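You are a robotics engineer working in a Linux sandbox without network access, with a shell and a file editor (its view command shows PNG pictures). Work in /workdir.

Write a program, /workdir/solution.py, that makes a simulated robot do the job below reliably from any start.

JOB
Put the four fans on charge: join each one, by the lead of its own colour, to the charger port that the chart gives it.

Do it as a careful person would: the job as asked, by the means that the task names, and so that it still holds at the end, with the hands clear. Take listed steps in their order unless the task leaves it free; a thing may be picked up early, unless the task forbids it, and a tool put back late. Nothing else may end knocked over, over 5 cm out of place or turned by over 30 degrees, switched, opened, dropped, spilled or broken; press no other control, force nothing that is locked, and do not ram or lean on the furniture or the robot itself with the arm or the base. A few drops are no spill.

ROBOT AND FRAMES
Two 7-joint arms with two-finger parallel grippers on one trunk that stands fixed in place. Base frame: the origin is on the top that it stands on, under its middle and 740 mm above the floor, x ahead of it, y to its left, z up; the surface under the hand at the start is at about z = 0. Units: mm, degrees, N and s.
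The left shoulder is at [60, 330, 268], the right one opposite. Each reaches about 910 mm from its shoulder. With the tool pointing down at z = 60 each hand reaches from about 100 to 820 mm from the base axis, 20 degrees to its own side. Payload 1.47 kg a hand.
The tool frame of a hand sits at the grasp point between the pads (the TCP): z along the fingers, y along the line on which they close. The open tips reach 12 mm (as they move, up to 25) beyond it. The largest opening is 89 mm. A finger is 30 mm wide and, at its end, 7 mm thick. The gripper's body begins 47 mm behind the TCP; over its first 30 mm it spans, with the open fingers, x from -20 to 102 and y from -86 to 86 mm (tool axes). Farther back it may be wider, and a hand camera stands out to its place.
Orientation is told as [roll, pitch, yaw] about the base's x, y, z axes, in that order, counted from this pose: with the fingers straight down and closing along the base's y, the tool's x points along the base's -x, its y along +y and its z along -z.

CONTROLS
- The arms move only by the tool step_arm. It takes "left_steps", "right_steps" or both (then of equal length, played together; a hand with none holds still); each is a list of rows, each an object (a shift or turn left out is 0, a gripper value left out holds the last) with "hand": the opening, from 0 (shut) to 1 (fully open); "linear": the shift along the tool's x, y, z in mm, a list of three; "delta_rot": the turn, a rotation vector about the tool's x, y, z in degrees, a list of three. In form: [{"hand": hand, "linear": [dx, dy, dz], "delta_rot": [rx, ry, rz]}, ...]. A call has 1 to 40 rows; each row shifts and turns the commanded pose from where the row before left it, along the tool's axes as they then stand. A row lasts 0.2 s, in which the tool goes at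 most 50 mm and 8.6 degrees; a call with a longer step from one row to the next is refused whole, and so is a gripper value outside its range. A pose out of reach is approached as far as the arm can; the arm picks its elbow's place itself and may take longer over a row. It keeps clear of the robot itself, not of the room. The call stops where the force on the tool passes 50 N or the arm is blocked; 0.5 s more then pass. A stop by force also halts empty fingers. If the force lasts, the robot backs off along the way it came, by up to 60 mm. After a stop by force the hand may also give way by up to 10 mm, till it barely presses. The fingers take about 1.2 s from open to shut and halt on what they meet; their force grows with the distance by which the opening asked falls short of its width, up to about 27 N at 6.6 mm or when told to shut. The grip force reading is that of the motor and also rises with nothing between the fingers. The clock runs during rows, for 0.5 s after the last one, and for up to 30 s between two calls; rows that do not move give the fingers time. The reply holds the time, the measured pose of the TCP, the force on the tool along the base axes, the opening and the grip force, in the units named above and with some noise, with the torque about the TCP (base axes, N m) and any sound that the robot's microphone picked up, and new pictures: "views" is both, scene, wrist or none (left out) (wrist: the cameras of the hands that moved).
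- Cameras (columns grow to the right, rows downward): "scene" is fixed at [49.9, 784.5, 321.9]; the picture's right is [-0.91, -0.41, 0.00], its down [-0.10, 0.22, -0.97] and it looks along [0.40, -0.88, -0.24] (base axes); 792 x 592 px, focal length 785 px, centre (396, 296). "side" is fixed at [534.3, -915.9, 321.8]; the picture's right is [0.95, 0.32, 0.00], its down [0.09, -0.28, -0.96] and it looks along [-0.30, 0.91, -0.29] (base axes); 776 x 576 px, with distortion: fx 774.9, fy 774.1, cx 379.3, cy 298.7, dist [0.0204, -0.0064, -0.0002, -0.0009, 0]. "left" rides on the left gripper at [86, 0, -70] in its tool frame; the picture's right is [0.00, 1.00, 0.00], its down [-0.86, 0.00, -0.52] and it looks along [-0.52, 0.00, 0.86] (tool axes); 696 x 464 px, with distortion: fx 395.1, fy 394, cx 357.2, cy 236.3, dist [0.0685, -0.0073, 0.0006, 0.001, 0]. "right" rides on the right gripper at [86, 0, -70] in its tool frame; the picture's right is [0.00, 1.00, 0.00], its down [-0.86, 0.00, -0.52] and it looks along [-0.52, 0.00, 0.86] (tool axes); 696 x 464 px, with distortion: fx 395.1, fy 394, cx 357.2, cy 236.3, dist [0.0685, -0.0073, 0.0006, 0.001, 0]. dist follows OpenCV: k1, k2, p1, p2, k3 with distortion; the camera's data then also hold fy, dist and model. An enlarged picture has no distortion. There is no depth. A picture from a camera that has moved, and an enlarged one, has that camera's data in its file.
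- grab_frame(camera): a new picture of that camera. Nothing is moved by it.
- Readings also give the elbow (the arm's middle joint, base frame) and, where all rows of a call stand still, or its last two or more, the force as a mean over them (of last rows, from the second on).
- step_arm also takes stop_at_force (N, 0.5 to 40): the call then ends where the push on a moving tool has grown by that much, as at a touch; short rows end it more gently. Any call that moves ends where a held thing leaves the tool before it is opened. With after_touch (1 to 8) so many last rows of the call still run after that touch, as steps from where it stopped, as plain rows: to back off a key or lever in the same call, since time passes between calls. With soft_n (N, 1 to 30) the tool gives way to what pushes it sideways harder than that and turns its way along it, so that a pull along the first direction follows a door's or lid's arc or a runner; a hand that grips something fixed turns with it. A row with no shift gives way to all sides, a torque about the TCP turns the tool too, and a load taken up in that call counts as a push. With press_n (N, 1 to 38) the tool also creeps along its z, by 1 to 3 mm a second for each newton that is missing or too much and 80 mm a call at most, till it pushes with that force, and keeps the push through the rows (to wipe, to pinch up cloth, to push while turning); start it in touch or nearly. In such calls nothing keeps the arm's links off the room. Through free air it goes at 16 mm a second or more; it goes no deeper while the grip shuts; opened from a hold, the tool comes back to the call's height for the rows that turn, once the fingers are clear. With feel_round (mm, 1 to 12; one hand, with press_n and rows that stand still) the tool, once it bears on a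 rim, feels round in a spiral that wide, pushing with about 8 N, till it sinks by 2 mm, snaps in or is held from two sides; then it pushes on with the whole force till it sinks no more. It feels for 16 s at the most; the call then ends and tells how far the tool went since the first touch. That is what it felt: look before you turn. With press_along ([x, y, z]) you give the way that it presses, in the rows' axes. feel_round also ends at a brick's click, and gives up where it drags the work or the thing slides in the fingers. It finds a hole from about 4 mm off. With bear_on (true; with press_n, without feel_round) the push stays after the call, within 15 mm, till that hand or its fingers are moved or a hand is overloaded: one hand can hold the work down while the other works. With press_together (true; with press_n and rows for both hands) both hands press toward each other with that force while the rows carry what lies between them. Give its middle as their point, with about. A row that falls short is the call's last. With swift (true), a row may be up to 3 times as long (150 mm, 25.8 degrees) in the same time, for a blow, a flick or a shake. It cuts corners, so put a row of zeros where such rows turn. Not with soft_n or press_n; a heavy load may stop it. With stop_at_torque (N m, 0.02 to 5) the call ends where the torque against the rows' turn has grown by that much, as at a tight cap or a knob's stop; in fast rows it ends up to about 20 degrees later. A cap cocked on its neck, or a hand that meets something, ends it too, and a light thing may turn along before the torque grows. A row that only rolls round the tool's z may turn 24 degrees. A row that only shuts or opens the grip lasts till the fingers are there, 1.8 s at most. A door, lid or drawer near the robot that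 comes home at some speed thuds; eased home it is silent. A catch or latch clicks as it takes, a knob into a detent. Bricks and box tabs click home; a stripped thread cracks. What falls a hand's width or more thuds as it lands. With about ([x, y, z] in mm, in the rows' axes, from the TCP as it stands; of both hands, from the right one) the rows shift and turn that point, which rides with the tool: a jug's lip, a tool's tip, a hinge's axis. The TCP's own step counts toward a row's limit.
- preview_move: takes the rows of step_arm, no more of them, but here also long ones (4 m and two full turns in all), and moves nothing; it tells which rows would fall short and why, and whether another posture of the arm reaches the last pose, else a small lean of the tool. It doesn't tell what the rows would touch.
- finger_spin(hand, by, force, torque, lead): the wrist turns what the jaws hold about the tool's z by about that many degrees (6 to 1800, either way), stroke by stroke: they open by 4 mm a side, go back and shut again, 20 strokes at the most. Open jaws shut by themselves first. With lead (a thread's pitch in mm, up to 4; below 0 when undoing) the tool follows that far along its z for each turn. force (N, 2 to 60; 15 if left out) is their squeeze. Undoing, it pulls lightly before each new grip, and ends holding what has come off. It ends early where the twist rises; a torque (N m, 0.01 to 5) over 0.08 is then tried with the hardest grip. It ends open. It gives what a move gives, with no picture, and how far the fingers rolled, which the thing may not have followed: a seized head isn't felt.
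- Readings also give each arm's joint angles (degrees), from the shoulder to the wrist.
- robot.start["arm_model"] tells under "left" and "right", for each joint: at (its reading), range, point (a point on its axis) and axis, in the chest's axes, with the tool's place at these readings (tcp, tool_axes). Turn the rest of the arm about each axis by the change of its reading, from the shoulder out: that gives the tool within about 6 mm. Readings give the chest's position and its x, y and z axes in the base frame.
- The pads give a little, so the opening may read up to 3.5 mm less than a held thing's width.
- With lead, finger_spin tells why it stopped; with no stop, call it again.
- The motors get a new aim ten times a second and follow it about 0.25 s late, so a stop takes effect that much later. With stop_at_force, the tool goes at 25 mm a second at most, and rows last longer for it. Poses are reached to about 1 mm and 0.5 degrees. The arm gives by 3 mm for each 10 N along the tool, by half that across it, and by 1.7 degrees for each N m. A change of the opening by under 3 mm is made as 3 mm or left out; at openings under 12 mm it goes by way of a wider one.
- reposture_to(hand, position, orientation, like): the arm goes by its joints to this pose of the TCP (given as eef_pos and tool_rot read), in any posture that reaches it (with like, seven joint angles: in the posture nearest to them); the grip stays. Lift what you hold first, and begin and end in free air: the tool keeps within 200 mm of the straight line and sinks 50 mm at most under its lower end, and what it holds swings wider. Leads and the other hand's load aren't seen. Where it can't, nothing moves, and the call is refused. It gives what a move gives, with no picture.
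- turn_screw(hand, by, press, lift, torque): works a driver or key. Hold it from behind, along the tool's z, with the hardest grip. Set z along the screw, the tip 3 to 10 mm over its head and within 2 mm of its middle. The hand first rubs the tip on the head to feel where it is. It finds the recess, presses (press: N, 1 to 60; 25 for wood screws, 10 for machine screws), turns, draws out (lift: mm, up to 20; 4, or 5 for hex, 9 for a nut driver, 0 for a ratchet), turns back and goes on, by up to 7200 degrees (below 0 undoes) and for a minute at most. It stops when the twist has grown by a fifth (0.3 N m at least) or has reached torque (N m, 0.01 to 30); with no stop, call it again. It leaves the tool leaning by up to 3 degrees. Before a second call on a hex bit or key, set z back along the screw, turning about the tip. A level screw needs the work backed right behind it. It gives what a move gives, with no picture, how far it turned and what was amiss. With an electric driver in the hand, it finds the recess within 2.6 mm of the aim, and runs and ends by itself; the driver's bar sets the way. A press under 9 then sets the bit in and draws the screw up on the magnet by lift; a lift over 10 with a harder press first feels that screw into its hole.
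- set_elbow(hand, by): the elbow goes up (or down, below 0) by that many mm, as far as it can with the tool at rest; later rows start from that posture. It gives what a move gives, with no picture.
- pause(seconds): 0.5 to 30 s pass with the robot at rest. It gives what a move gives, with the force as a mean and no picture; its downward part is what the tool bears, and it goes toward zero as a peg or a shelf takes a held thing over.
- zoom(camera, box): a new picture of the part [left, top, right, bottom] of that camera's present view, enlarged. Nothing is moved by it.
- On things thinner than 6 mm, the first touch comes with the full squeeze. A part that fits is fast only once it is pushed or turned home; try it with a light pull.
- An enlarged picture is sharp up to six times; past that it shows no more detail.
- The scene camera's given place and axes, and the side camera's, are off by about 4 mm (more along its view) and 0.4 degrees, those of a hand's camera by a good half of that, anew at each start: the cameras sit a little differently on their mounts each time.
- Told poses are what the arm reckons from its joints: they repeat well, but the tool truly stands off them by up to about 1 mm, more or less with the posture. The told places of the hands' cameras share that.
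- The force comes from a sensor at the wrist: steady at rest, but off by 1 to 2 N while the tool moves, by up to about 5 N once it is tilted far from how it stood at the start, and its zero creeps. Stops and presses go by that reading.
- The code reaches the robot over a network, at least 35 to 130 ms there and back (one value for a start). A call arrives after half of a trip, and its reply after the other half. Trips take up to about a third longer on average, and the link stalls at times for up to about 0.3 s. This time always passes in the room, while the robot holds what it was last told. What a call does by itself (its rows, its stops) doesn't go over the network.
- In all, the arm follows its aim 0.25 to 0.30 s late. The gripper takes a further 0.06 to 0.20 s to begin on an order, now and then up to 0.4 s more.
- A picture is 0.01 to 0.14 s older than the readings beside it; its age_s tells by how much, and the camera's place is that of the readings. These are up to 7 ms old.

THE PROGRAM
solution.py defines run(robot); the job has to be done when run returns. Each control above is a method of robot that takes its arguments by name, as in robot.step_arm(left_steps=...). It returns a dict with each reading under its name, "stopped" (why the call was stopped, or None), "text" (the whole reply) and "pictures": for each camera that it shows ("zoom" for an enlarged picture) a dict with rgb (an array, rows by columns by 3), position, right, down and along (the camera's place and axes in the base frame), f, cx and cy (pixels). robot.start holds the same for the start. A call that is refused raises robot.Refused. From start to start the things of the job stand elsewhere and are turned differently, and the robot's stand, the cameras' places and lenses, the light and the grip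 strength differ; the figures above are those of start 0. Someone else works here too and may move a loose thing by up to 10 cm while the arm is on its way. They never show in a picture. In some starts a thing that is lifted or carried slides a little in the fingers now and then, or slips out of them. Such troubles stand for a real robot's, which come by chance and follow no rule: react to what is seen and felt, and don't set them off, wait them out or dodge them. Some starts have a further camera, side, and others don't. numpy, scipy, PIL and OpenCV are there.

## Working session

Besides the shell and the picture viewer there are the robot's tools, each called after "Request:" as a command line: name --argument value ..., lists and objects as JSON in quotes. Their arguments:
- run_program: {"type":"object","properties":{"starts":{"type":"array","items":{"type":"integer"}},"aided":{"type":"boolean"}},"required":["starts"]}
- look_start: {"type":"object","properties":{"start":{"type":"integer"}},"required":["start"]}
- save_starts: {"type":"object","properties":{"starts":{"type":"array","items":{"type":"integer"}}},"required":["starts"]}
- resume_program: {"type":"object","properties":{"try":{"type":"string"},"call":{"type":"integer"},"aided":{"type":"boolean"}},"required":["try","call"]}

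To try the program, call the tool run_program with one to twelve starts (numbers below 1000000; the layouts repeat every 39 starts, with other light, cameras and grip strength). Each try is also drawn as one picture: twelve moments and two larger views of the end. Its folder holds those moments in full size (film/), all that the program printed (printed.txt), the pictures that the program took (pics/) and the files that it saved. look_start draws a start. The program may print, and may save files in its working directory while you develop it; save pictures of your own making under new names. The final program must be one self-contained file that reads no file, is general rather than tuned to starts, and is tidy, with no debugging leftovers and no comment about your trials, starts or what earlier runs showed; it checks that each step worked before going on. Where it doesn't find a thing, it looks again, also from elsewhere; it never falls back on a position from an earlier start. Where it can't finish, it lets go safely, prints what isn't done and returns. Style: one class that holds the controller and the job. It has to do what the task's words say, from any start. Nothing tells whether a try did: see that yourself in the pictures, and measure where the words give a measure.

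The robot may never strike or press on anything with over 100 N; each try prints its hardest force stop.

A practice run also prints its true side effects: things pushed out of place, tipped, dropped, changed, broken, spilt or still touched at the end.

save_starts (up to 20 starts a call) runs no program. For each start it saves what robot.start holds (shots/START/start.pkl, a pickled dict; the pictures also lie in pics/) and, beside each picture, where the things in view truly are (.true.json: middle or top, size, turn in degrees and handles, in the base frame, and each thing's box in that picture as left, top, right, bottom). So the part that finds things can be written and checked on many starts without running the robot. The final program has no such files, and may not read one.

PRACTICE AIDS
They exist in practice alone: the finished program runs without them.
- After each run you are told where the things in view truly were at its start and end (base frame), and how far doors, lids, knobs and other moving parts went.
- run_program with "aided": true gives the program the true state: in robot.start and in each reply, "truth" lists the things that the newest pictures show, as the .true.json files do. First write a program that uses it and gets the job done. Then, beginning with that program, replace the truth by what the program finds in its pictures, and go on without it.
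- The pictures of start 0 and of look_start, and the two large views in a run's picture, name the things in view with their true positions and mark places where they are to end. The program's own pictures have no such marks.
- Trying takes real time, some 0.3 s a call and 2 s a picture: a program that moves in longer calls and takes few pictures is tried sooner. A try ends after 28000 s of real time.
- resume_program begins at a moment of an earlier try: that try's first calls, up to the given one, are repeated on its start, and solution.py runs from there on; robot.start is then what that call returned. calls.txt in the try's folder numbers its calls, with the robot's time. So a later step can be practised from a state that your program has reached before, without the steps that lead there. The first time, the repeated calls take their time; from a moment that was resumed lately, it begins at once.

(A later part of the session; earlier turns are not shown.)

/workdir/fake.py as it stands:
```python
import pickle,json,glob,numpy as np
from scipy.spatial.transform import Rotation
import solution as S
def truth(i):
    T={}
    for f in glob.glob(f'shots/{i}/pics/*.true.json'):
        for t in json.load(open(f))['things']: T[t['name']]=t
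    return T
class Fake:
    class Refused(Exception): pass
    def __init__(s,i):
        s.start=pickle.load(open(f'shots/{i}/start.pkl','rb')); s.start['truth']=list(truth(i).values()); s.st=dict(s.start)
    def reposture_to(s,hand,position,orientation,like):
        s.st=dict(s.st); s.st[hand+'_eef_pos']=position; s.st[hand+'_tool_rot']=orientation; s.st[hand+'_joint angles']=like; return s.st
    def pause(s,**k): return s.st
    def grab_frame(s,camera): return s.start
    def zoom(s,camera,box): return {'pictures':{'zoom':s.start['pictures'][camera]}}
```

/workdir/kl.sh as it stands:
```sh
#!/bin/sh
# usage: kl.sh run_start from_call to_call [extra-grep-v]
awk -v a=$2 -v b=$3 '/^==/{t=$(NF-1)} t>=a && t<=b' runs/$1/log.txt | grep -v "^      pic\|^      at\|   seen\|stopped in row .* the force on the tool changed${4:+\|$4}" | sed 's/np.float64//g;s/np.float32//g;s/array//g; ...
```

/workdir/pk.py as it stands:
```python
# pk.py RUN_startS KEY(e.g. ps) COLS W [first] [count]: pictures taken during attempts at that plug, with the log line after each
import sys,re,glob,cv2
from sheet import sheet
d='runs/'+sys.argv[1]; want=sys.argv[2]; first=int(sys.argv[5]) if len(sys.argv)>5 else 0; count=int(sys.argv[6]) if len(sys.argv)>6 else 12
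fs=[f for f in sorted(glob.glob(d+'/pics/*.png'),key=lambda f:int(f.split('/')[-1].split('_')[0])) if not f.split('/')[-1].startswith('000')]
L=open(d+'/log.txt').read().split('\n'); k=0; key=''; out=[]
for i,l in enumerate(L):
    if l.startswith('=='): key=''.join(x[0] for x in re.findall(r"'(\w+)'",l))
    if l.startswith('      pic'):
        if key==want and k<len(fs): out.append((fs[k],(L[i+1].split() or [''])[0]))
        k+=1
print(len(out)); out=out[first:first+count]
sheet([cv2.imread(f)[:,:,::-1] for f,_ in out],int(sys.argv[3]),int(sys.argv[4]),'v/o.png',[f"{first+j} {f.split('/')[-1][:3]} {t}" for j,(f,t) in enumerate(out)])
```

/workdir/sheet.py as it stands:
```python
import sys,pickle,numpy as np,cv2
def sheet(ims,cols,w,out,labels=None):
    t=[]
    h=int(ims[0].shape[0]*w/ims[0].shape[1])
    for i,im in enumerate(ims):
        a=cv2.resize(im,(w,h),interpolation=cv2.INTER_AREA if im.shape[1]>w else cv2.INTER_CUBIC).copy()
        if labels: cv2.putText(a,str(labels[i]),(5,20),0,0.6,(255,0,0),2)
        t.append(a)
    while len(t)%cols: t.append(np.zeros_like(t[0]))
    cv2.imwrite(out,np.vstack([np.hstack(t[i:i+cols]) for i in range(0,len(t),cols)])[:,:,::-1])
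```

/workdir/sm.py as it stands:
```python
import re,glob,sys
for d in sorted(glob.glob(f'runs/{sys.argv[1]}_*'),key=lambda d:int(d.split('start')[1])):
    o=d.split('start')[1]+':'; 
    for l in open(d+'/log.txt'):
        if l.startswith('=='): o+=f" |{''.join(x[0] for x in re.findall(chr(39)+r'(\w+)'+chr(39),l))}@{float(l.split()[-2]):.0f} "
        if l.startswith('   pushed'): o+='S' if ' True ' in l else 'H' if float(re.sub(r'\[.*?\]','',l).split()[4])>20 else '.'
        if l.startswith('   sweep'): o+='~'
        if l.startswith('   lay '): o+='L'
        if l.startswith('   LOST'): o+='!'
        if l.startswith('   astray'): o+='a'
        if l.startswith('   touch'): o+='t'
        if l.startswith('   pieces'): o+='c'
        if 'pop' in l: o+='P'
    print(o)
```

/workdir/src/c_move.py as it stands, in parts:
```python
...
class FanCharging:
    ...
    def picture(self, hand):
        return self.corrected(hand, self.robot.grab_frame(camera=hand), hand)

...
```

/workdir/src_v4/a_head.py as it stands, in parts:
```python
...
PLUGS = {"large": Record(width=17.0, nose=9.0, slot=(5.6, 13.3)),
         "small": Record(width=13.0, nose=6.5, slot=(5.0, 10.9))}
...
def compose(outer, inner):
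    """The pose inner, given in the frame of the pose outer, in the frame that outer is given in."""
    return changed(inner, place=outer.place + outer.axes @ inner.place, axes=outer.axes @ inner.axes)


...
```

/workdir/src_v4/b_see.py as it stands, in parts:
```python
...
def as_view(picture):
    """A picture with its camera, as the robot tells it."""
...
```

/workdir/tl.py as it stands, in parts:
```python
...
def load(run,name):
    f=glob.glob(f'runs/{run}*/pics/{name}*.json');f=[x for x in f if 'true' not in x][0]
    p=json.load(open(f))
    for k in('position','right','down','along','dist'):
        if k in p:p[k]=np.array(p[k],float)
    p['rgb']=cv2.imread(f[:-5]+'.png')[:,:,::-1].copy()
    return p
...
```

Request:
run_program --starts '[1,4,6,9,18,23]' --aided true

```text
start 1: the program ran to its end; ended at 621 s after 428 calls; force stops 0; side effects: none; picture: runs/018_start1/film.png
truly, at the start (base frame, mm): pink charging lead middle [457.0, 465.0, 2.0]; large pink plug middle [326.0, 483.0, 5.0], turned -87.0 degrees; small pink plug middle [329.0, 435.0, 5.0], turned -87.0 degrees; teal charging lead middle [298.0, 284.0, 2.0]; large teal plug middle [173.0, 249.0, 5.0], turned -71.0 degrees; small teal plug middle [190.0, 205.0, 5.0], turned -71.0 degrees; yellow charging lead middle [301.0, -274.0, 2.0]; large yellow plug middle [184.0, -212.0, 5.0], turned -108.0 degrees; small yellow plug middle [171.0, -258.0, 5.0], turned -108.0 degrees; blue charging lead middle [302.0, -363.0, 2.0]; large blue plug middle [170.0, -346.0, 5.0], turned -87.0 degrees; small blue plug middle [174.0, -394.0, 5.0], turned -87.0 degrees; pink hand fan middle [442.0, 209.0, 31.0], turned -90.0 degrees; teal hand fan middle [442.0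, 103.0, 31.0], turned -90.0 degrees; blue hand fan middle [442.0, -109.0, 31.0], turned -90.0 degrees; yellow hand fan middle [442.0, -3.0, 31.0], turned -90.0 degrees
truly, at the end (base frame, mm): pink charging lead middle [382.0, 94.0, 60.0]; large pink plug middle [272.0, 104.0, 45.0], turned 90.0 degrees; small pink plug middle [431.0, 209.0, 58.0], turned 92.0 degrees; teal charging lead middle [350.0, 140.0, 53.0]; large teal plug middle [272.0, 140.0, 45.0], turned 90.0 degrees; small teal plug middle [431.0, 103.0, 58.0], turned -89.0 degrees; yellow charging lead middle [354.0, 5.0, 57.0]; large yellow plug middle [271.0, -40.0, 45.0], turned 90.0 degrees; small yellow plug middle [431.0, -4.0, 58.0], turned -90.0 degrees; blue charging lead middle [330.0, -128.0, 25.0]; large blue plug middle [216.0, -293.0, 5.0], turned -39.0 degrees; small blue plug middle [431.0, -110.0, 58.0], turned -90.0 degrees; blue hand fan middle [441.0, -110.0, 31.0], turned -90.0 degrees
TIMEOUT [('bl', False, [])]

start 4: the program ran to its end; ended at 621 s after 433 calls; force stops 0; side effects: cr blue lead a is still touched; picture: runs/018_start4/film.png
truly, at the start (base frame, mm): pink charging lead middle [392.0, 456.0, 2.0]; large pink plug middle [259.0, 452.0, 5.0], turned -78.0 degrees; small pink plug middle [271.0, 405.0, 5.0], turned -78.0 degrees; teal charging lead middle [432.0, 341.0, 2.0]; large teal plug middle [300.0, 353.0, 5.0], turned -85.0 degrees; small teal plug middle [306.0, 305.0, 5.0], turned -85.0 degrees; yellow charging lead middle [368.0, -194.0, 2.0]; large yellow plug middle [249.0, -133.0, 5.0], turned -74.0 degrees; small yellow plug middle [263.0, -179.0, 5.0], turned -74.0 degrees; blue charging lead middle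 [345.0, -342.0, 2.0]; large blue plug middle [213.0, -351.0, 5.0], turned -75.0 degrees; small blue plug middle [226.0, -397.0, 5.0], turned -75.0 degrees; blue hand fan middle [442.0, -109.0, 31.0], turned -90.0 degrees; yellow hand fan middle [442.0, -3.0, 31.0], turned -90.0 degrees; pink hand fan middle [442.0, 209.0, 31.0], turned -90.0 degrees; teal hand fan middle [442.0, 103.0, 31.0], turned -90.0 degrees
truly, at the end (base frame, mm): pink charging lead middle [352.0, 103.0, 66.0]; large pink plug middle [273.0, 104.0, 45.0], turned 90.0 degrees; small pink plug middle [431.0, 209.0, 58.0], turned 90.0 degrees; teal charging lead middle [392.0, 148.0, 68.0]; large teal plug middle [272.0, 139.0, 46.0], turned 90.0 degrees; small teal plug middle [431.0, 103.0, 58.0], turned 91.0 degrees; yellow charging lead middle [374.0, -35.0, 52.0]; large yellow plug middle [272.0, -40.0, 45.0], turned 89.0 degrees; small yellow plug middle [432.0, -4.0, 58.0], turned -90.0 degrees; blue charging lead middle [295.0, -45.0, 113.0]; large blue plug middle [258.0, -25.0, 182.0], turned 72.0 degrees; small blue plug middle [430.0, -109.0, 58.0], turned 90.0 degrees; yellow hand fan middle [441.0, -4.0, 31.0], turned -91.0 degrees; blue hand fan middle [440.0, -109.0, 31.0], turned -90.0 degrees; teal hand fan middle [441.0, 103.0, 31.0], turned -90.0 degrees; pink hand fan middle [441.0, 209.0, 31.0], turned -90.0 degrees
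TIMEOUT [('bl', False, [])]

start 6: the program ran to its end; ended at 621 s after 440 calls; force stops 0; side effects: cr teal lead c is still touched; picture: runs/018_start6/film.png
truly, at the start (base frame, mm): pink charging lead middle [301.0, 536.0, 2.0]; large pink plug middle [178.0, 486.0, 5.0], turned -57.0 degrees; small pink plug middle [205.0, 446.0, 5.0], turned -57.0 degrees; teal charging lead middle [384.0, 307.0, 2.0]; large teal plug middle [255.0, 340.0, 5.0], turned -94.0 degrees; small teal plug middle [253.0, 292.0, 5.0], turned -94.0 degrees; yellow charging lead middle [304.0, -313.0, 3.0]; large yellow plug middle [192.0, -241.0, 5.0], turned -108.0 degrees; small yellow plug middle [176.0, -287.0, 5.0], turned -110.0 degrees; blue charging lead middle [304.0, -320.0, 3.0]; large blue plug middle [178.0, -346.0, 5.0], turned -78.0 degrees; small blue plug middle [190.0, -389.0, 5.0], turned -73.0 degrees; blue hand fan middle [442.0, -109.0, 31.0], turned -90.0 degrees; yellow hand fan middle [442.0, -3.0, 31.0], turned -90.0 degrees; pink hand fan middle [442.0, 209.0, 31.0], turned -90.0 degrees; teal hand fan middle [442.0, 103.0, 31.0], turned -90.0 degrees
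truly, at the end (base frame, mm): pink charging lead middle [352.0, 101.0, 67.0]; large pink plug middle [272.0, 104.0, 45.0], turned 90.0 degrees; small pink plug middle [431.0, 208.0, 58.0], turned 90.0 degrees; teal charging lead middle [414.0, 179.0, 46.0]; large teal plug middle [270.0, 315.0, 5.0], turned -123.0 degrees; small teal plug middle [434.0, 100.0, 64.0], turned 90.0 degrees; yellow charging lead middle [369.0, -54.0, 54.0]; large yellow plug middle [271.0, -41.0, 46.0], turned -90.0 degrees; small yellow plug middle [431.0, -4.0, 58.0], turned -90.0 degrees; blue charging lead middle [334.0, -120.0, 19.0]; large blue plug middle [288.0, -238.0, 5.0], turned -28.0 degrees; small blue plug middle [304.0, -246.0, 5.0], turned -16.0 degrees; teal hand fan middle [442.0, 103.0, 31.0], turned -90.0 degrees; yellow hand fan middle [441.0, -3.0, 31.0], turned -90.0 degrees; pink hand fan middle [441.0, 209.0, 31.0], turned -90.0 degrees; port chart middle [665.0, 58.0, 133.0], turned -88.0 degrees
TIMEOUT [('tl', False, []), ('ts', False, []), ('bl', False, []), ('bs', False, [])]

start 9: the program ran to its end; ended at 621 s after 431 calls; force stops 0; side effects: none; picture: runs/018_start9/film.png
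truly, at the start (base frame, mm): pink charging lead middle [272.0, 501.0, 2.0]; large pink plug middle [147.0, 456.0, 5.0], turned -59.0 degrees; small pink plug middle [172.0, 415.0, 5.0], turned -59.0 degrees; teal charging lead middle [387.0, 385.0, 2.0]; large teal plug middle [270.0, 436.0, 5.0], turned -113.0 degrees; small teal plug middle [253.0, 391.0, 5.0], turned -113.0 degrees; yellow charging lead middle [357.0, -168.0, 2.0]; large yellow plug middle [238.0, -111.0, 5.0], turned -105.0 degrees; small yellow plug middle [226.0, -157.0, 5.0], turned -105.0 degrees; blue charging lead middle [400.0, -315.0, 2.0]; large blue plug middle [268.0, -309.0, 5.0], turned -82.0 degrees; small blue plug middle [275.0, -356.0, 5.0], turned -82.0 degrees; blue hand fan middle [442.0, -59.0, 31.0], turned -90.0 degrees; yellow hand fan middle [442.0, 47.0, 31.0], turned -90.0 degrees; port chart middle [666.0, 68.0, 133.0], turned -91.0 degrees; teal hand fan middle [442.0, 153.0, 31.0], turned -90.0 degrees
truly, at the end (base frame, mm): pink charging lead middle [386.0, 145.0, 64.0]; large pink plug middle [272.0, 154.0, 45.0], turned 91.0 degrees; small pink plug middle [431.0, 259.0, 58.0], turned 90.0 degrees; teal charging lead middle [340.0, 137.0, 62.0]; large teal plug middle [272.0, 190.0, 45.0], turned 90.0 degrees; small teal plug middle [431.0, 153.0, 58.0], turned 90.0 degrees; yellow charging lead middle [378.0, 10.0, 63.0]; large yellow plug middle [272.0, 10.0, 45.0], turned 90.0 degrees; small yellow plug middle [431.0, 47.0, 58.0], turned -90.0 degrees; blue charging lead middle [400.0, -315.0, 2.0]; large blue plug middle [268.0, -309.0, 5.0], turned -82.0 degrees; small blue plug middle [275.0, -356.0, 5.0], turned -82.0 degrees; blue hand fan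 middle [442.0, -59.0, 31.0], turned -90.0 degrees; pink hand fan middle [441.0, 259.0, 31.0], turned -90.0 degrees; yellow hand fan middle [441.0, 47.0, 31.0], turned -90.0 degrees
TIMEOUT [('bl', False, []), ('bs', False, [])]

start 18: the program ran to its end; ended at 620 s after 433 calls; force stops 0; side effects: cr pink lead a is still touched; picture: runs/018_start18/film.png
truly, at the start (base frame, mm): pink charging lead middle [411.0, 407.0, 2.0]; large pink plug middle [305.0, 487.0, 5.0], turned -116.0 degrees; small pink plug middle [285.0, 443.0, 5.0], turned -116.0 degrees; teal charging lead middle [399.0, 311.0, 2.0]; large teal plug middle [272.0, 341.0, 5.0], turned -96.0 degrees; small teal plug middle [269.0, 293.0, 5.0], turned -96.0 degrees; yellow charging lead middle [472.0, -225.0, 3.0]; large yellow plug middle [337.0, -215.0, 5.0], turned -74.0 degrees; small yellow plug middle [351.0, -261.0, 5.0], turned -74.0 degrees; blue charging lead middle [394.0, -288.0, 2.0]; large blue plug middle [274.0, -344.0, 5.0], turned -54.0 degrees; small blue plug middle [302.0, -383.0, 5.0], turned -54.0 degrees; blue hand fan middle [442.0, -109.0, 31.0], turned -90.0 degrees; pink hand fan middle [442.0, 209.0, 31.0], turned -90.0 degrees; teal hand fan middle [442.0, 103.0, 31.0], turned -90.0 degrees; yellow hand fan middle [442.0, -3.0, 31.0], turned -90.0 degrees
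truly, at the end (base frame, mm): pink charging lead middle [327.0, 169.0, 67.0]; large pink plug middle [266.0, 105.0, 85.0], turned -90.0 degrees; small pink plug middle [432.0, 208.0, 59.0], turned 90.0 degrees; teal charging lead middle [399.0, 311.0, 2.0]; large teal plug middle [272.0, 341.0, 5.0], turned -96.0 degrees; small teal plug middle [269.0, 293.0, 5.0], turned -96.0 degrees; yellow charging lead middle [472.0, -225.0, 3.0]; large yellow plug middle [337.0, -215.0, 5.0], turned -74.0 degrees; small yellow plug middle [351.0, -261.0, 5.0], turned -74.0 degrees; blue charging lead middle [394.0, -288.0, 2.0]; large blue plug middle [274.0, -344.0, 5.0], turned -54.0 degrees; small blue plug middle [302.0, -383.0, 5.0], turned -54.0 degrees; teal hand fan middle [442.0, 103.0, 31.0], turned -90.0 degrees; pink hand fan middle [441.0, 209.0, 31.0], turned -90.0 degrees; yellow hand fan middle [442.0, -3.0, 31.0], turned -90.0 degrees; blue hand fan middle [442.0, -109.0, 31.0], turned -90.0 degrees
TIMEOUT [('pl', False, ['it did not find it']), ('tl', False, []), ('ts', False, []), ('yl', False, []), ('ys', False, []), ('bl', False, []), ('bs', False, [])]

start 23: the program ran to its end; ended at 621 s after 423 calls; force stops 0; side effects: none; picture: runs/018_start23/film.png
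truly, at the start (base frame, mm): pink charging lead middle [267.0, 438.0, 2.0]; large pink plug middle [134.0, 445.0, 5.0], turned -83.0 degrees; small pink plug middle [141.0, 398.0, 5.0], turned -83.0 degrees; teal charging lead middle [511.0, 402.0, 8.0]; large teal plug middle [398.0, 459.0, 5.0], turned -111.0 degrees; small teal plug middle [382.0, 414.0, 5.0], turned -111.0 degrees; yellow charging lead middle [244.0, -114.0, 2.0]; large yellow plug middle [108.0, -114.0, 5.0], turned -53.0 degrees; small yellow plug middle [139.0, -151.0, 5.0], turned -53.0 degrees; blue charging lead middle [407.0, -127.0, 2.0]; large blue plug middle [277.0, -86.0, 5.0], turned -81.0 degrees; small blue plug middle [285.0, -133.0, 5.0], turned -81.0 degrees; blue hand fan middle [442.0, -9.0, 31.0], turned -90.0 degrees; yellow hand fan middle [442.0, 97.0, 31.0], turned -90.0 degrees; port chart middle [666.0, 152.0, 133.0], turned -91.0 degrees; teal hand fan middle [442.0, 203.0, 31.0], turned -90.0 degrees
truly, at the end (base frame, mm): pink charging lead middle [382.0, 193.0, 61.0]; large pink plug middle [272.0, 204.0, 45.0], turned 91.0 degrees; small pink plug middle [431.0, 308.0, 58.0], turned 90.0 degrees; teal charging lead middle [512.0, 410.0, 5.0]; large teal plug middle [421.0, 464.0, 5.0], turned -116.0 degrees; small teal plug middle [371.0, 452.0, 5.0], turned -115.0 degrees; yellow charging lead middle [378.0, 36.0, 56.0]; large yellow plug middle [272.0, 60.0, 45.0], turned 90.0 degrees; small yellow plug middle [431.0, 96.0, 58.0], turned -90.0 degrees; blue charging lead middle [408.0, -71.0, 10.0]; large blue plug middle [276.0, -83.0, 5.0], turned -73.0 degrees; small blue plug middle [303.0, -38.0, 10.0], turned -68.0 degrees; pink hand fan middle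 [441.0, 308.0, 31.0], turned -90.0 degrees; teal hand fan middle [442.0, 203.0, 31.0], turned -90.0 degrees; port chart middle [666.0, 152.0, 133.0], turned -91.0 degrees; yellow hand fan middle [440.0, 97.0, 31.0], turned -90.0 degrees
TIMEOUT [('tl', False, []), ('ts', False, ['no hand can take i', 'something lay in t']), ('bl', False, []), ('bs', False, [])]
```

```bash
cd /workdir; python sm.py 018; cat > sd.py <<'E'
from dv import *
import sys
def sides(run):
    out=[]
    for f in sorted(glob.glob(f'runs/{run}_*/side*.pkl'),key=lambda f:(int(f.split('start')[1].split('/')[0]),f)):
        r=S.Record(**pickle.load(open(f,'rb'))); r.s=int(f.split('start')[1].split('/')[0]); r.f=f
        r.side=S.as_view(r.picture); r.guess=S.compose(r.tool,r.held); name=f"{r.held.kind} {r.held.colour} plug"
        r.t={t['name']:t for t in r.truth or []}.get(name) or r.own.get(name); out.append(r)
    return out
if __name__=='__main__':
    R=sides(sys.argv[1]); print(len(R)); print(R[0].t)
    a=int(sys.argv[2]); R=R[a:a+20]
    sheet([r.picture['rgb'] for r in R],5,380,'v/o.png',[f"{a+i} s{r.s} {r.held.colour[0]}{r.held.kind[0]} {r.t and r.t['tilt']}" for i,r in enumerate(R)])
E
python sd.py 018 0
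```

```text
1: |ps@31 t..S |pl@135 tS |ts@208 tS |tl@277 tS |ys@354 tS |yl@427 t..S |bs@542 tS |bl@612 
4: |ps@40 t..S |pl@142 tS |ts@220 tS |tl@297 tS |ys@368 tS |yl@440 tS |bs@512 tS |bl@583 t
6: |ps@42 t.....S |pl@195 t.......S |ys@373 tS |yl@446 tS |ts@511 t...
9: |ps@42 t..S |pl@145 tS |ts@230 tS |tl@303 t.....S |ys@445 tS |yl@519 tS |bs@594 
18: |ps@31 t.......S |pl@207 t...........L |pl@430 tH~~H~~
23: |ps@72 tS |pl@148 tS |ys@226 tS |yl@308 tS |ts@375 tL |ts@436 tttcttttttL |ts@618 
33
{'name': 'small pink plug', 'centre': [433.0, 209.0, 98.0], 'size': [13.0, 9.0, 44.0], 'yaw': 90.0, 'tilt': 2, 'foot_top_z': [76.0, 121.0]}
```

View /workdir/v/o.png

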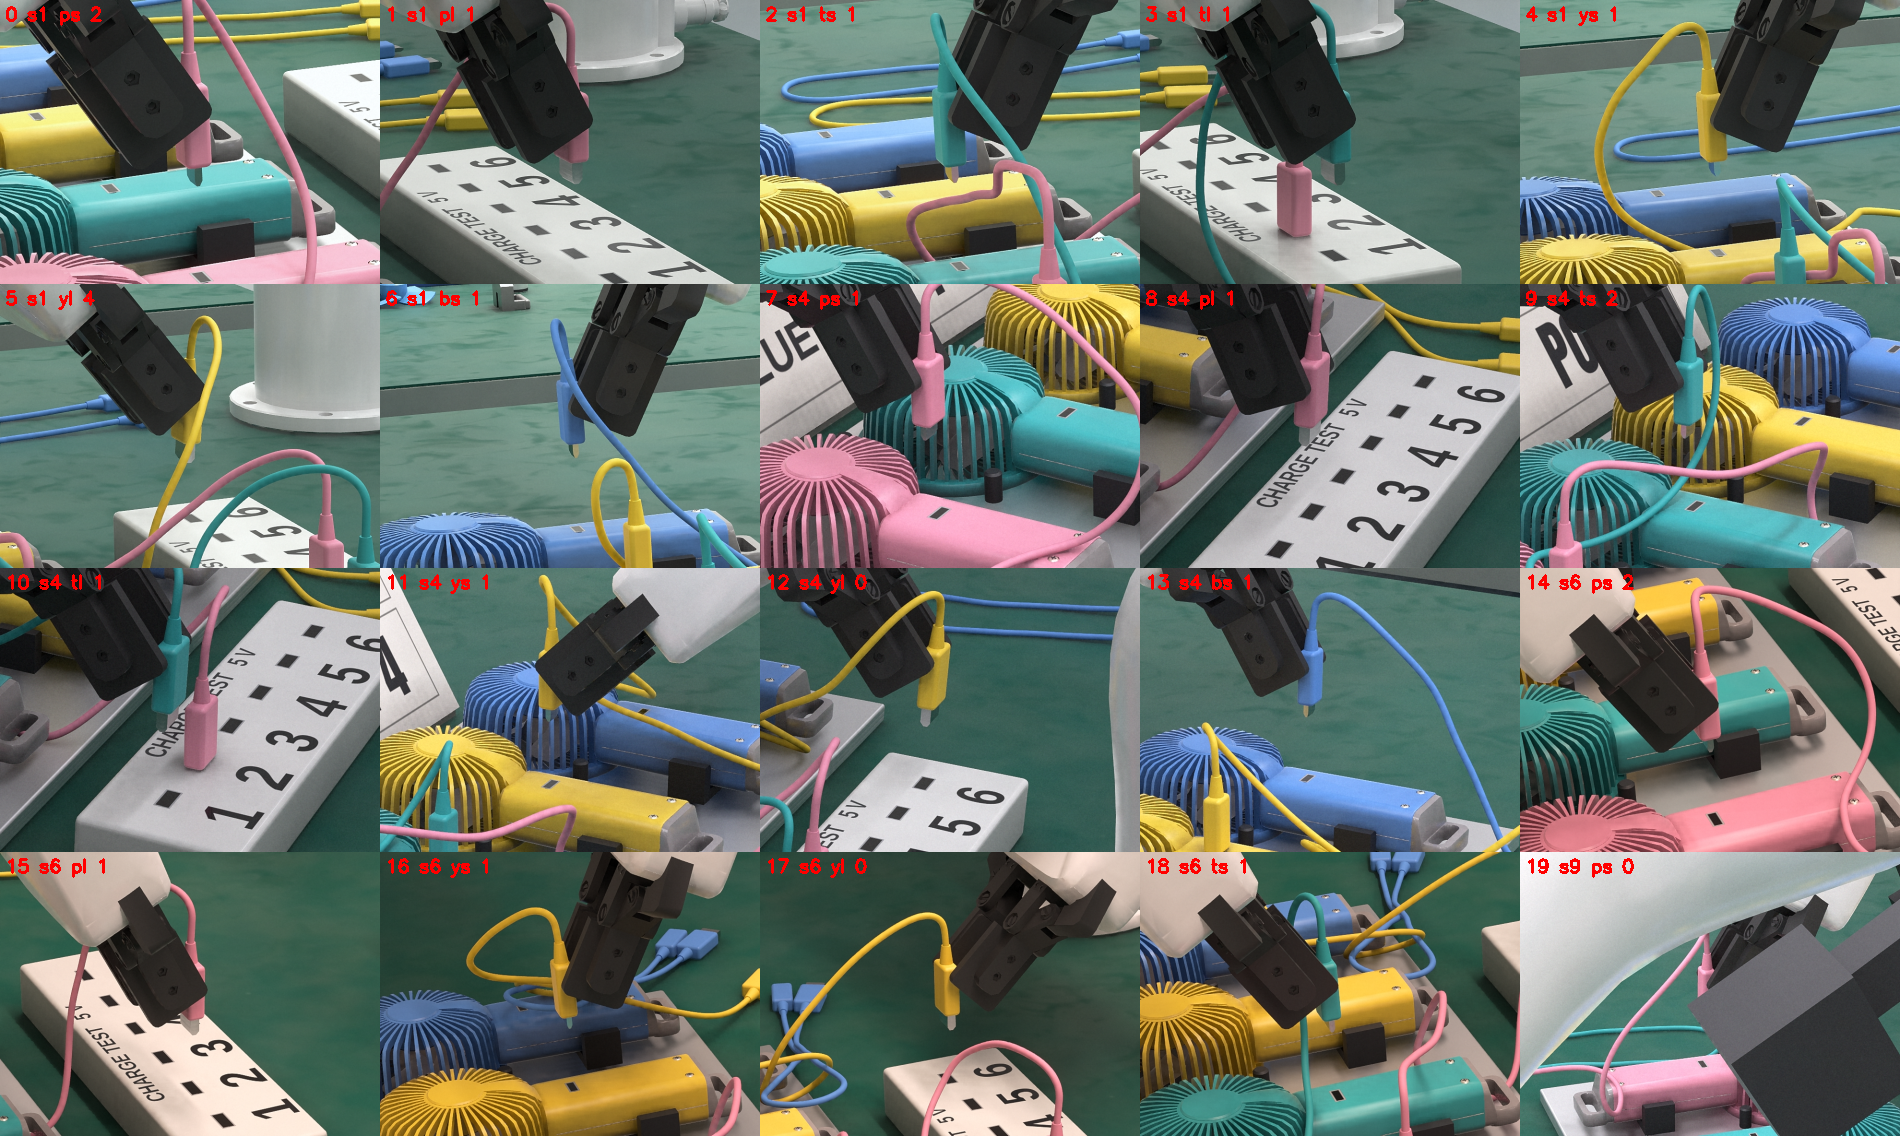

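```bash
cd /workdir; python sd.py 018 20; ./kl.sh 018_start18 0 300 "feed\|   push " | head -60
```

```text
33
{'name': 'small pink plug', 'centre': [433.0, 209.0, 98.0], 'size': [13.0, 9.0, 44.0], 'yaw': 90.0, 'tilt': 2, 'foot_top_z': [76.0, 121.0]}
mount left [ 1.51 -1.43 -2.7 ] [0.02 0.1 0.21] [1.01 1. 1.02]
mount right [-1.37 0.5 -0.14] [ 0.08 -0.1 -0.09] [0.96 1. 1.04]
survey 440 90 [269.59 140.78 30. ] {'pink': (([429.77, 209.35, 42.2 ]), (-2.0)), 'teal': (([429.45, 103.45, 42.2 ]), (-1.1)), 'yellow': (([429.21, -2.43, 42.2 ]), (1.3)),
chart namespace(foot=([559.56, 49.65, 0. ]), heading=(0.018587896508733628), ports={'blue': 4, 'yellow': 6, 'teal': 1, 'pink': 2}, misfit=(4.5))
order ['pink', 'teal', 'yellow', 'blue']
== ('pink', 'small') 20 30.9 14.28
 plan left 32.0 1.24 [ 52. 27. -55. 132. -9. 82. 149.] [ 43. 20. -34. 102. 14. 94. 3.]
 lying True 1.0
 close small True [269.81 450.49 4.55] 153.4 -0.1 1.0
 touch [ 0.11 0.27 -0.97] [-0.5 -0.4 0.5]
 shut [-0.39 0.27 1.03] [-0.5 -0.2 2.6] 13.2
 tight [-0.27 -0.2 -0.02] 0.71
 slot (([433.73, 206.44, 42.2 ]), (-0.4), (0.97), (1.0)) False
 slot (([434.35, 206.89, 42.2 ]), (-0.3), (0.96), (1.0)) False
 socket [433.3 206.68 41.62] False
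 tight [-0.01 0.16 -0. ] 0.63
 pushed [0. 0.] False 0.23 0.16 7.7 0.07 [-0.45 0.46 9.37] -0.1
 pushed [0. 1.2] False 0.13 0.16 7.8 -0.03 [ 1.35 -0.24 7.67] 0.1
 pushed [ 0. -1.2] False 0.07 0.2 7.6 -0.13 [-1.25 -0.24 9.57] -0.1
 pushed [0. 2.4] False 0.07 0.1 7.6 -0.03 [1.85 0.46 9.47] 0.1
 pushed [ 0. -2.4] False 0.01 0.07 8.3 -0.03 [-2.75 -0.64 8.27] 0.0
 pushed [1.1 0.6] False 0.33 0.31 8.2 -0.13 [1.05 0.66 9.47] 0.0
 pushed [-1.1 -0.6] False -0.08 0.12 7.9 -0.23 [-2.05 -1.64 9.47] -0.2
 # 140 step_arm ['heard: snap'] None
 pushed [ 1.1 -0.6] True 0.39 1.62 13.5 -5.23 [-0.95 1.96 1.37] 0.0
 depth -0.96 {'left': (-0.5754539230655888), 'right': 0.0}
== ('pink', 'large') 146 206.8 20.33
 plan left 27.0 0.92 [ 55. 12. -47. 148. -43. 72. 155.] [ 69. -8. -34. 133. 11. 76. 31.]
 lying True 1.0
 close large True [294.03 496.59 4.59] 115.27 -0.12 1.0
 touch [-0.15 0.47 -0.97] [ 0.1 -0.3 0.9]
 shut [-0.25 0.77 -0.07] [-0.1 -0.3 0.3] 17.1
 tight [-0.28 -0.31 -0.02] 0.71
 slot (([273.58, 101.55, 30. ]), (-0.2), (0.78), (1.0)) False
 slot (([274.01, 101.91, 30. ]), (-0.4), (0.76), (1.0)) False
 socket [273.33 101.73 29.59] False
 tight [-0.01 0.11 0.01] 0.65
 pushed [ 0. -0.58] False -0.14 0.15 9.2 -0.29 [-1.42 -0.2 10.91] 0.1
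 pushed [0. 0.62] False -0.29 0.0 8.4 -0.29 [ 1.18 0.4 11.61] -0.1
 pushed [ 0. -1.78] False -0.06 0.13 8.5 -0.19 [-1.52 1.3 10.81] 0.2
 pushed [0. 1.82] False -0.29 0.1 9.4 -0.39 [ 1.38 0.4 10.71] 0.0
 pushed [ 0. -2.98] False -0.14 0.04 8.8 -0.19 [-2.82 0.5 11.81] 0.2
 pushed [1.1 0.02] False -0.76 0.12 8.0 -0.89 [-0.82 1.7 11.01] 0.0
 pushed [-1.1 -1.18] False -0.19 0.0 9.0 -0.19 [-1.42 -0.9 10.81] 0.1
 pushed [ 1.1 -1.18] False -0.51 0.35 9.2 -0.99 [-0.82 1.5 11.31] 0.2
 pushed [-1.1 0.02] False -0.15 0.11 8.3 -0.29 [-0.12 -0.6 10.71] 0.1
 pushed [0. 3.02] False -0.09 0.02 9.1 -0.19 [ 3.18 0.5 10.01] 0.0
 pushed [ 0. -4.18] False -0.12 0.02 8.0 -0.19 [-4.62 0.6 11.81] -0.2
SETBACK ('pink', 'large') it did not find its way in
 spots [1.01]
 lay [303. 492.12 4.5 ] 120.0 [318.61 464.88 95.4 ]
 laid [-0.61 -0.28 -0.5 ] [-0.3 -0.3 0.4]
```

View /workdir/v/o.png

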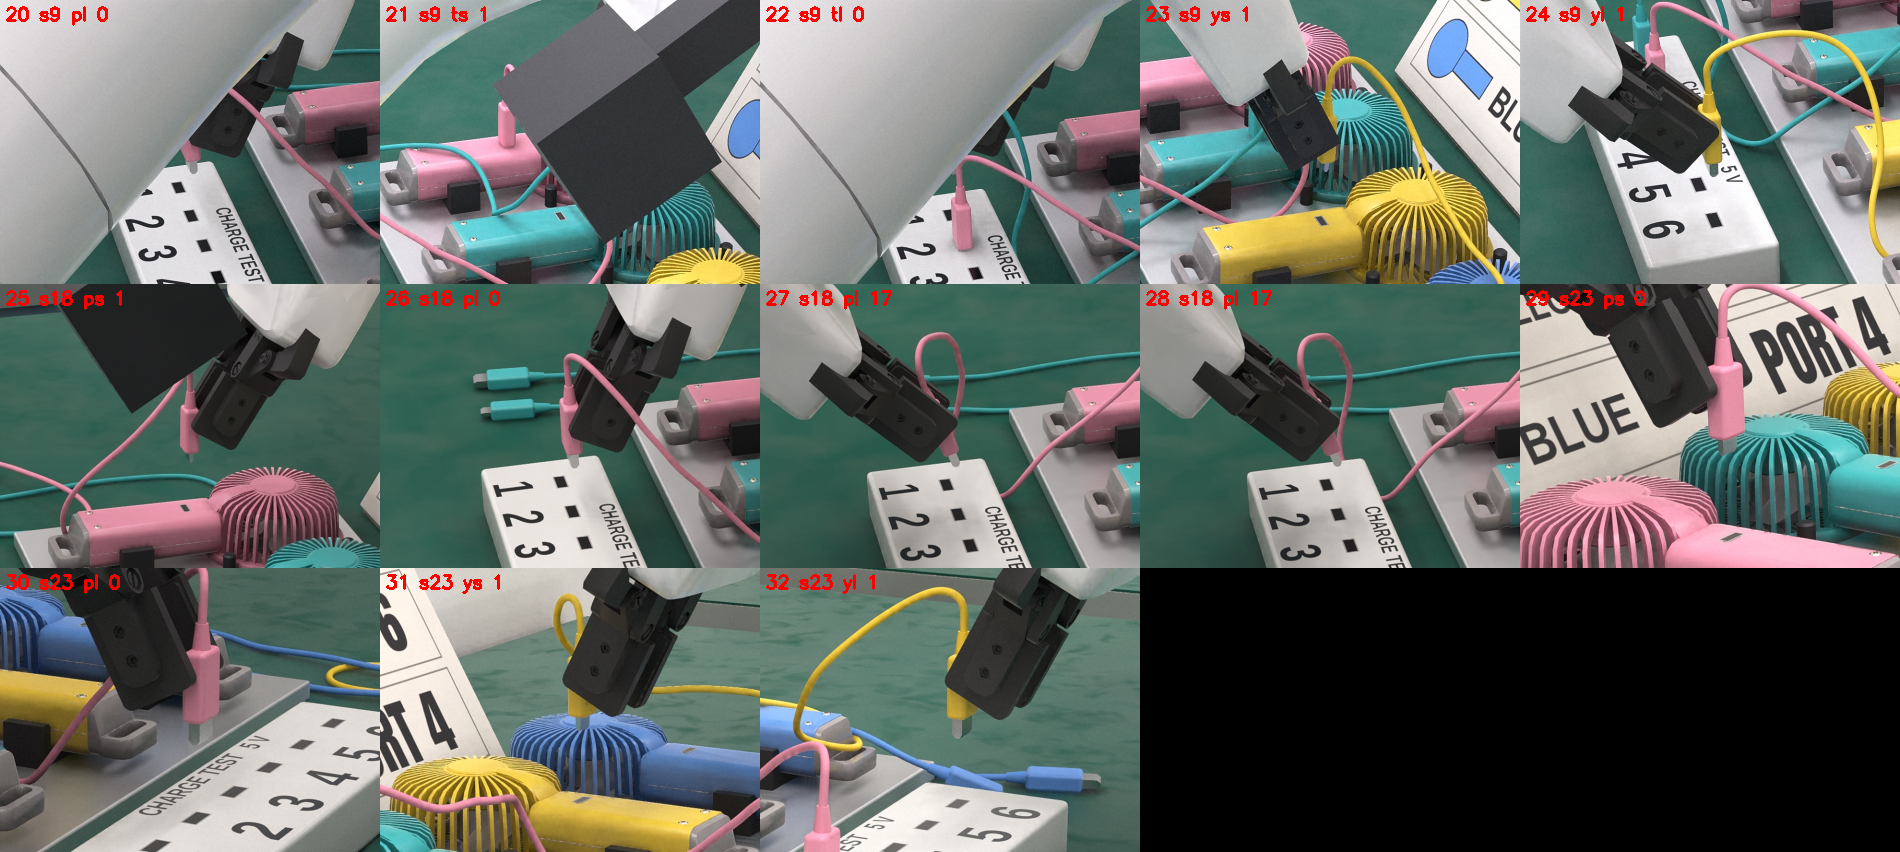

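```bash
cd /workdir; cat > /tmp/a.py <<'E'
from sd import *
R=sides('018')
for r in R:
    t=r.t
    if not t: continue
    L=44 if r.held.kind=='small' else 47
    c=r.guess.place+r.guess.axes[:,0]*(S.PLUGS[r.held.kind].nose-L/2)
    print(r.s,r.held.colour[0]+r.held.kind[0],r.held.hand,'truth-guess',np.array(t['centre'])-c,'held y',round(r.held.place[1],2),'tool y axis',r.tool.axes[:,1],t['tilt'],t['yaw'])
E
PYTHONPATH=. python /tmp/a.py; python pk.py 018_start18 pl 4 470 0 8
```

```text
22Traceback (most recent call last):
  File "/tmp/a.py", line 1, in <module>
    from sd import *
  File "/workdir/sd.py", line 1, in <module>
    from dv import *
  File "/workdir/dv.py", line 1, in <module>
    import glob,json,cv2,numpy as np,pickle
ModuleNotFoundError: No module named 'cv2'
```

View /workdir/v/o.png

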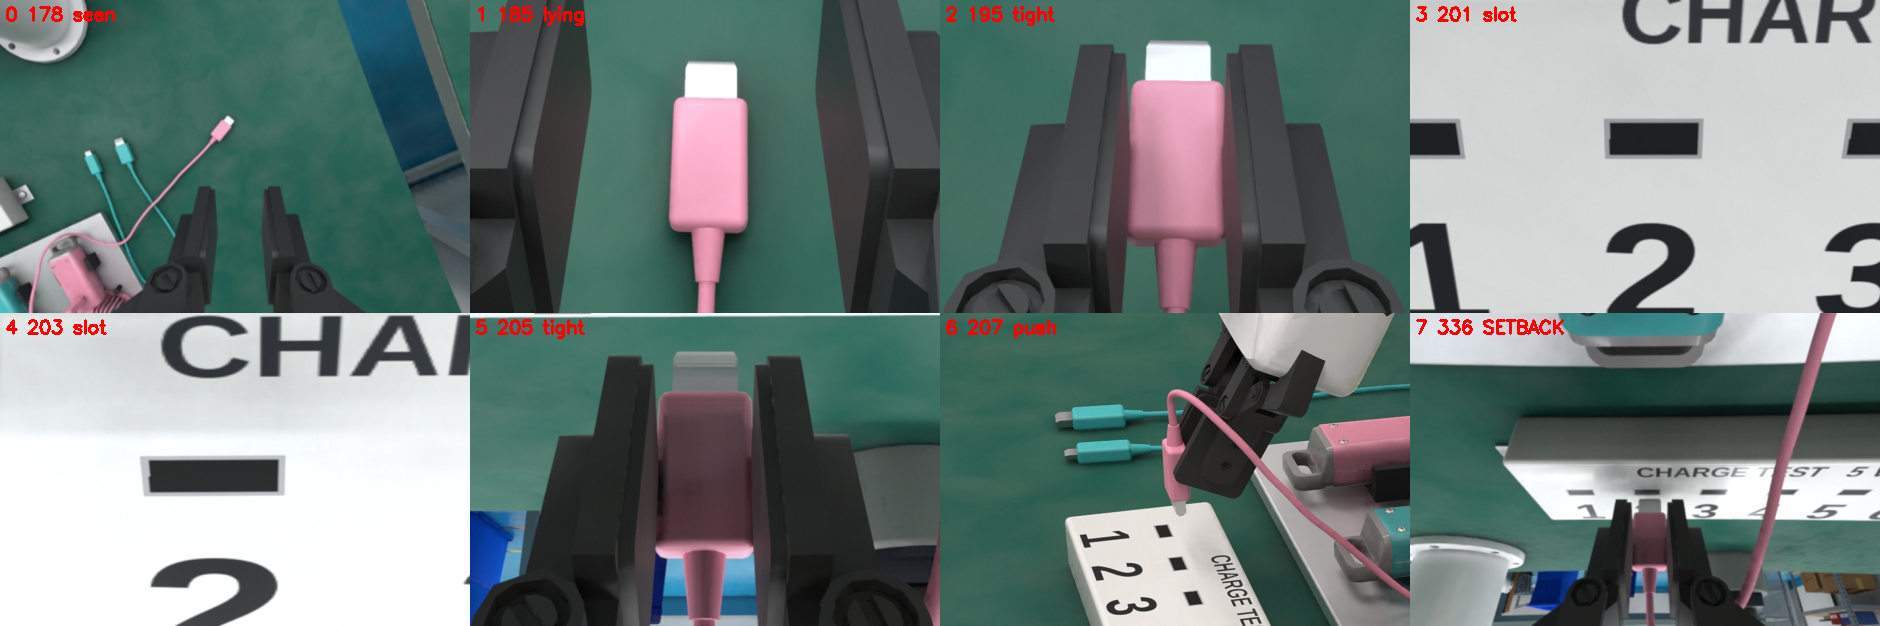

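```bash
cd /workdir; cp /tmp/a.py a_.py; python a_.py; grep -h "^mount" runs/018_*/log.txt; grep -h "socket\|pushed.*True" runs/018_start6/log.txt
```

```text
1 ps left truth-guess [-0.79  1.03  0.24] held y 0.05 tool y axis [-0. -1. -0.] 2 90.0
1 pl left truth-guess [-0.34  0.2  -0.01] held y 0.09 tool y axis [-0.   -1.   -0.01] 1 90.0
1 ts left truth-guess [ 0.27  0.69 -0.46] held y 0.21 tool y axis [ 0.01  1.   -0.01] 1 -90.0
1 tl left truth-guess [-0.86  0.98  0.59] held y -0.04 tool y axis [-0.01 -1.   -0.01] 1 90.0
1 ys right truth-guess [-1.25  0.97  0.09] held y -0.08 tool y axis [-0.01  1.   -0.02] 1 -89.0
1 yl right truth-guess [1.18 0.17 0.66] held y -0.11 tool y axis [ 0.01 -1.   -0.  ] 4 91.0
1 bs right truth-guess [-0.98  0.25  0.31] held y -0.36 tool y axis [0. 1. 0.] 1 -90.0
4 ps left truth-guess [0.54 0.38 1.2 ] held y -0.05 tool y axis [-0.01 -1.    0.  ] 1 91.0
4 pl left truth-guess [1.55 0.24 1.15] held y -0.24 tool y axis [-0.01 -1.    0.01] 1 89.0
4 ts left truth-guess [0.64 0.33 0.79] held y -0.22 tool y axis [-0.   -1.   -0.01] 2 91.0
4 tl left truth-guess [1.49 0.43 0.21] held y -0.0 tool y axis [-0. -1. -0.] 1 90.0
4 ys right truth-guess [-0.12 -0.75 -0.37] held y -0.0 tool y axis [-0.01  1.   -0.  ] 1 -89.0
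4 yl right truth-guess [0.23 0.19 0.47] held y -0.2 tool y axis [ 0.01 -1.    0.01] 0 90.0
4 bs right truth-guess [-0.15 -1.    0.64] held y -0.01 tool y axis [ 0.01 -1.   -0.01] 1 90.0
6 ps left truth-guess [-0.29  0.04  0.7 ] held y -0.14 tool y axis [-0.01 -1.   -0.01] 2 90.0
6 pl left truth-guess [-0.31  0.42  0.21] held y 0.06 tool y axis [-0.   -1.    0.01] 1 91.0
6 ys right truth-guess [ 0.29 -0.71  0.9 ] held y -0.05 tool y axis [0.   1.   0.01] 1 -90.0
6 yl right truth-guess [-0.08 -0.86  0.48] held y -0.23 tool y axis [0.   1.   0.01] 0 -90.0
6 ts left truth-guess [-0.08 -0.17  0.65] held y -0.1 tool y axis [-0.01 -1.   -0.  ] 1 90.0
9 ps left truth-guess [-1.12  1.18  1.19] held y -0.01 tool y axis [-0.   -1.    0.01] 0 91.0
9 pl left truth-guess [-0.8   0.86  0.14] held y 0.09 tool y axis [-0.01 -1.    0.  ] 0 91.0
9 ts left truth-guess [-0.15  0.48  0.47] held y -0.02 tool y axis [-0.01 -1.    0.  ] 1 90.0
9 tl left truth-guess [-0.7   0.94  0.81] held y 0.26 tool y axis [-0. -1. -0.] 0 90.0
9 ys right truth-guess [-0.36  0.38  0.31] held y -0.06 tool y axis [-0.    1.    0.01] 1 -90.0
9 yl right truth-guess [-0.21 -0.19  0.25] held y -0.05 tool y axis [0.01 1.   0.  ] 1 90.0
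18 ps left truth-guess [0.5  0.19 0.93] held y 0.04 tool y axis [-0.   -1.    0.02] 1 91.0
18 pl left truth-guess [ 0.48 -0.1   0.91] held y 0.19 tool y axis [-0.01 -1.    0.  ] 0 90.0
18 pl right truth-guess [-4.9   0.08  0.6 ] held y 0.21 tool y axis [ 0.01  1.   -0.01] 17 -90.0
18 pl right truth-guess [-5.23 -0.23  0.26] held y 0.08 tool y axis [ 0.    1.   -0.02] 17 -90.0
23 ps left truth-guess [-0.12 -0.31  0.27] held y -0.03 tool y axis [-0. -1.  0.] 0 91.0
23 pl left truth-guess [ 0.49  0.81 -0.06] held y 0.01 tool y axis [ 0. -1.  0.] 0 91.0
23 ys right truth-guess [-0.07  0.3   1.27] held y -0.16 tool y axis [-0.    1.    0.02] 1 -90.0
23 yl right truth-guess [-0.63 -0.06  0.03] held y -0.13 tool y axis [0.   1.   0.01] 1 90.0
mount left [-1.42 -0.69 -1.25] [ 0.14 -0.03 -0.05] [1.   1.   1.02]
mount right [ 0.54 -0.11 -2.86] [-0.06 -0.14 -0.35] [0.95 1.   1.06]
mount left [ 1.51 -1.43 -2.7 ] [0.02 0.1  0.21] [1.01 1.   1.02]
mount right [-1.37  0.5  -0.14] [ 0.08 -0.1  -0.09] [0.96 1.   1.04]
mount left [-1.05 -1.87  3.97] [ 0.07 -0.05  0.14] [0.98 1.   1.01]
mount right [ 1.88 -2.36  4.68] [-0.07  0.01 -0.2 ] [0.97 1.   1.03]
mount left [ 2.2  -2.4   3.52] [0.04 0.28 0.21] [0.99 1.   1.03]
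mount right [-2.23 -1.25 -7.66] [ 0.11 -0.08 -0.1 ] [0.99 1.   1.  ]
mount left [ 1.17 -1.74 -0.71] [ 0.15  0.04 -0.19] [0.97 1.   1.04]
mount right [ 1.53 -0.84  0.32] [ 0.05 -0.03 -0.08] [0.94 1.   1.07]
mount left [-0.93 -2.19  0.35] [ 0.12  0.01 -0.07] [1.02 1.   0.98]
mount right [-0.43  0.99  0.06] [-0.02 -0.01 -0.07] [0.95 1.   1.04]
   socket [432.09 207.25  42.51] False
   pushed [1.1 0.6] True -0.27 1.7 15.1 -7.1 [-0.22  2.21 -0.5 ] 1.1
   socket [272.25 102.14  30.33] False
   pushed [ 1.1  -0.74] True -1.4 1.85 13.3 -9.65 [-0.32  1.75 -0.45] 0.1
   socket [430.84  -3.42  42.72] False
   pushed [0. 0.] True -0.59 1.26 15.5 -8.05 [ 0.23 -0.23 -0.95] 1.2
   socket [270.95 -40.29  30.39] False
   pushed [ 0.   -0.14] True -1.13 2.64 11.1 -8.39 [0.01 0.03 0.81] 0.4
   socket [432.06 101.33  42.31] False
```

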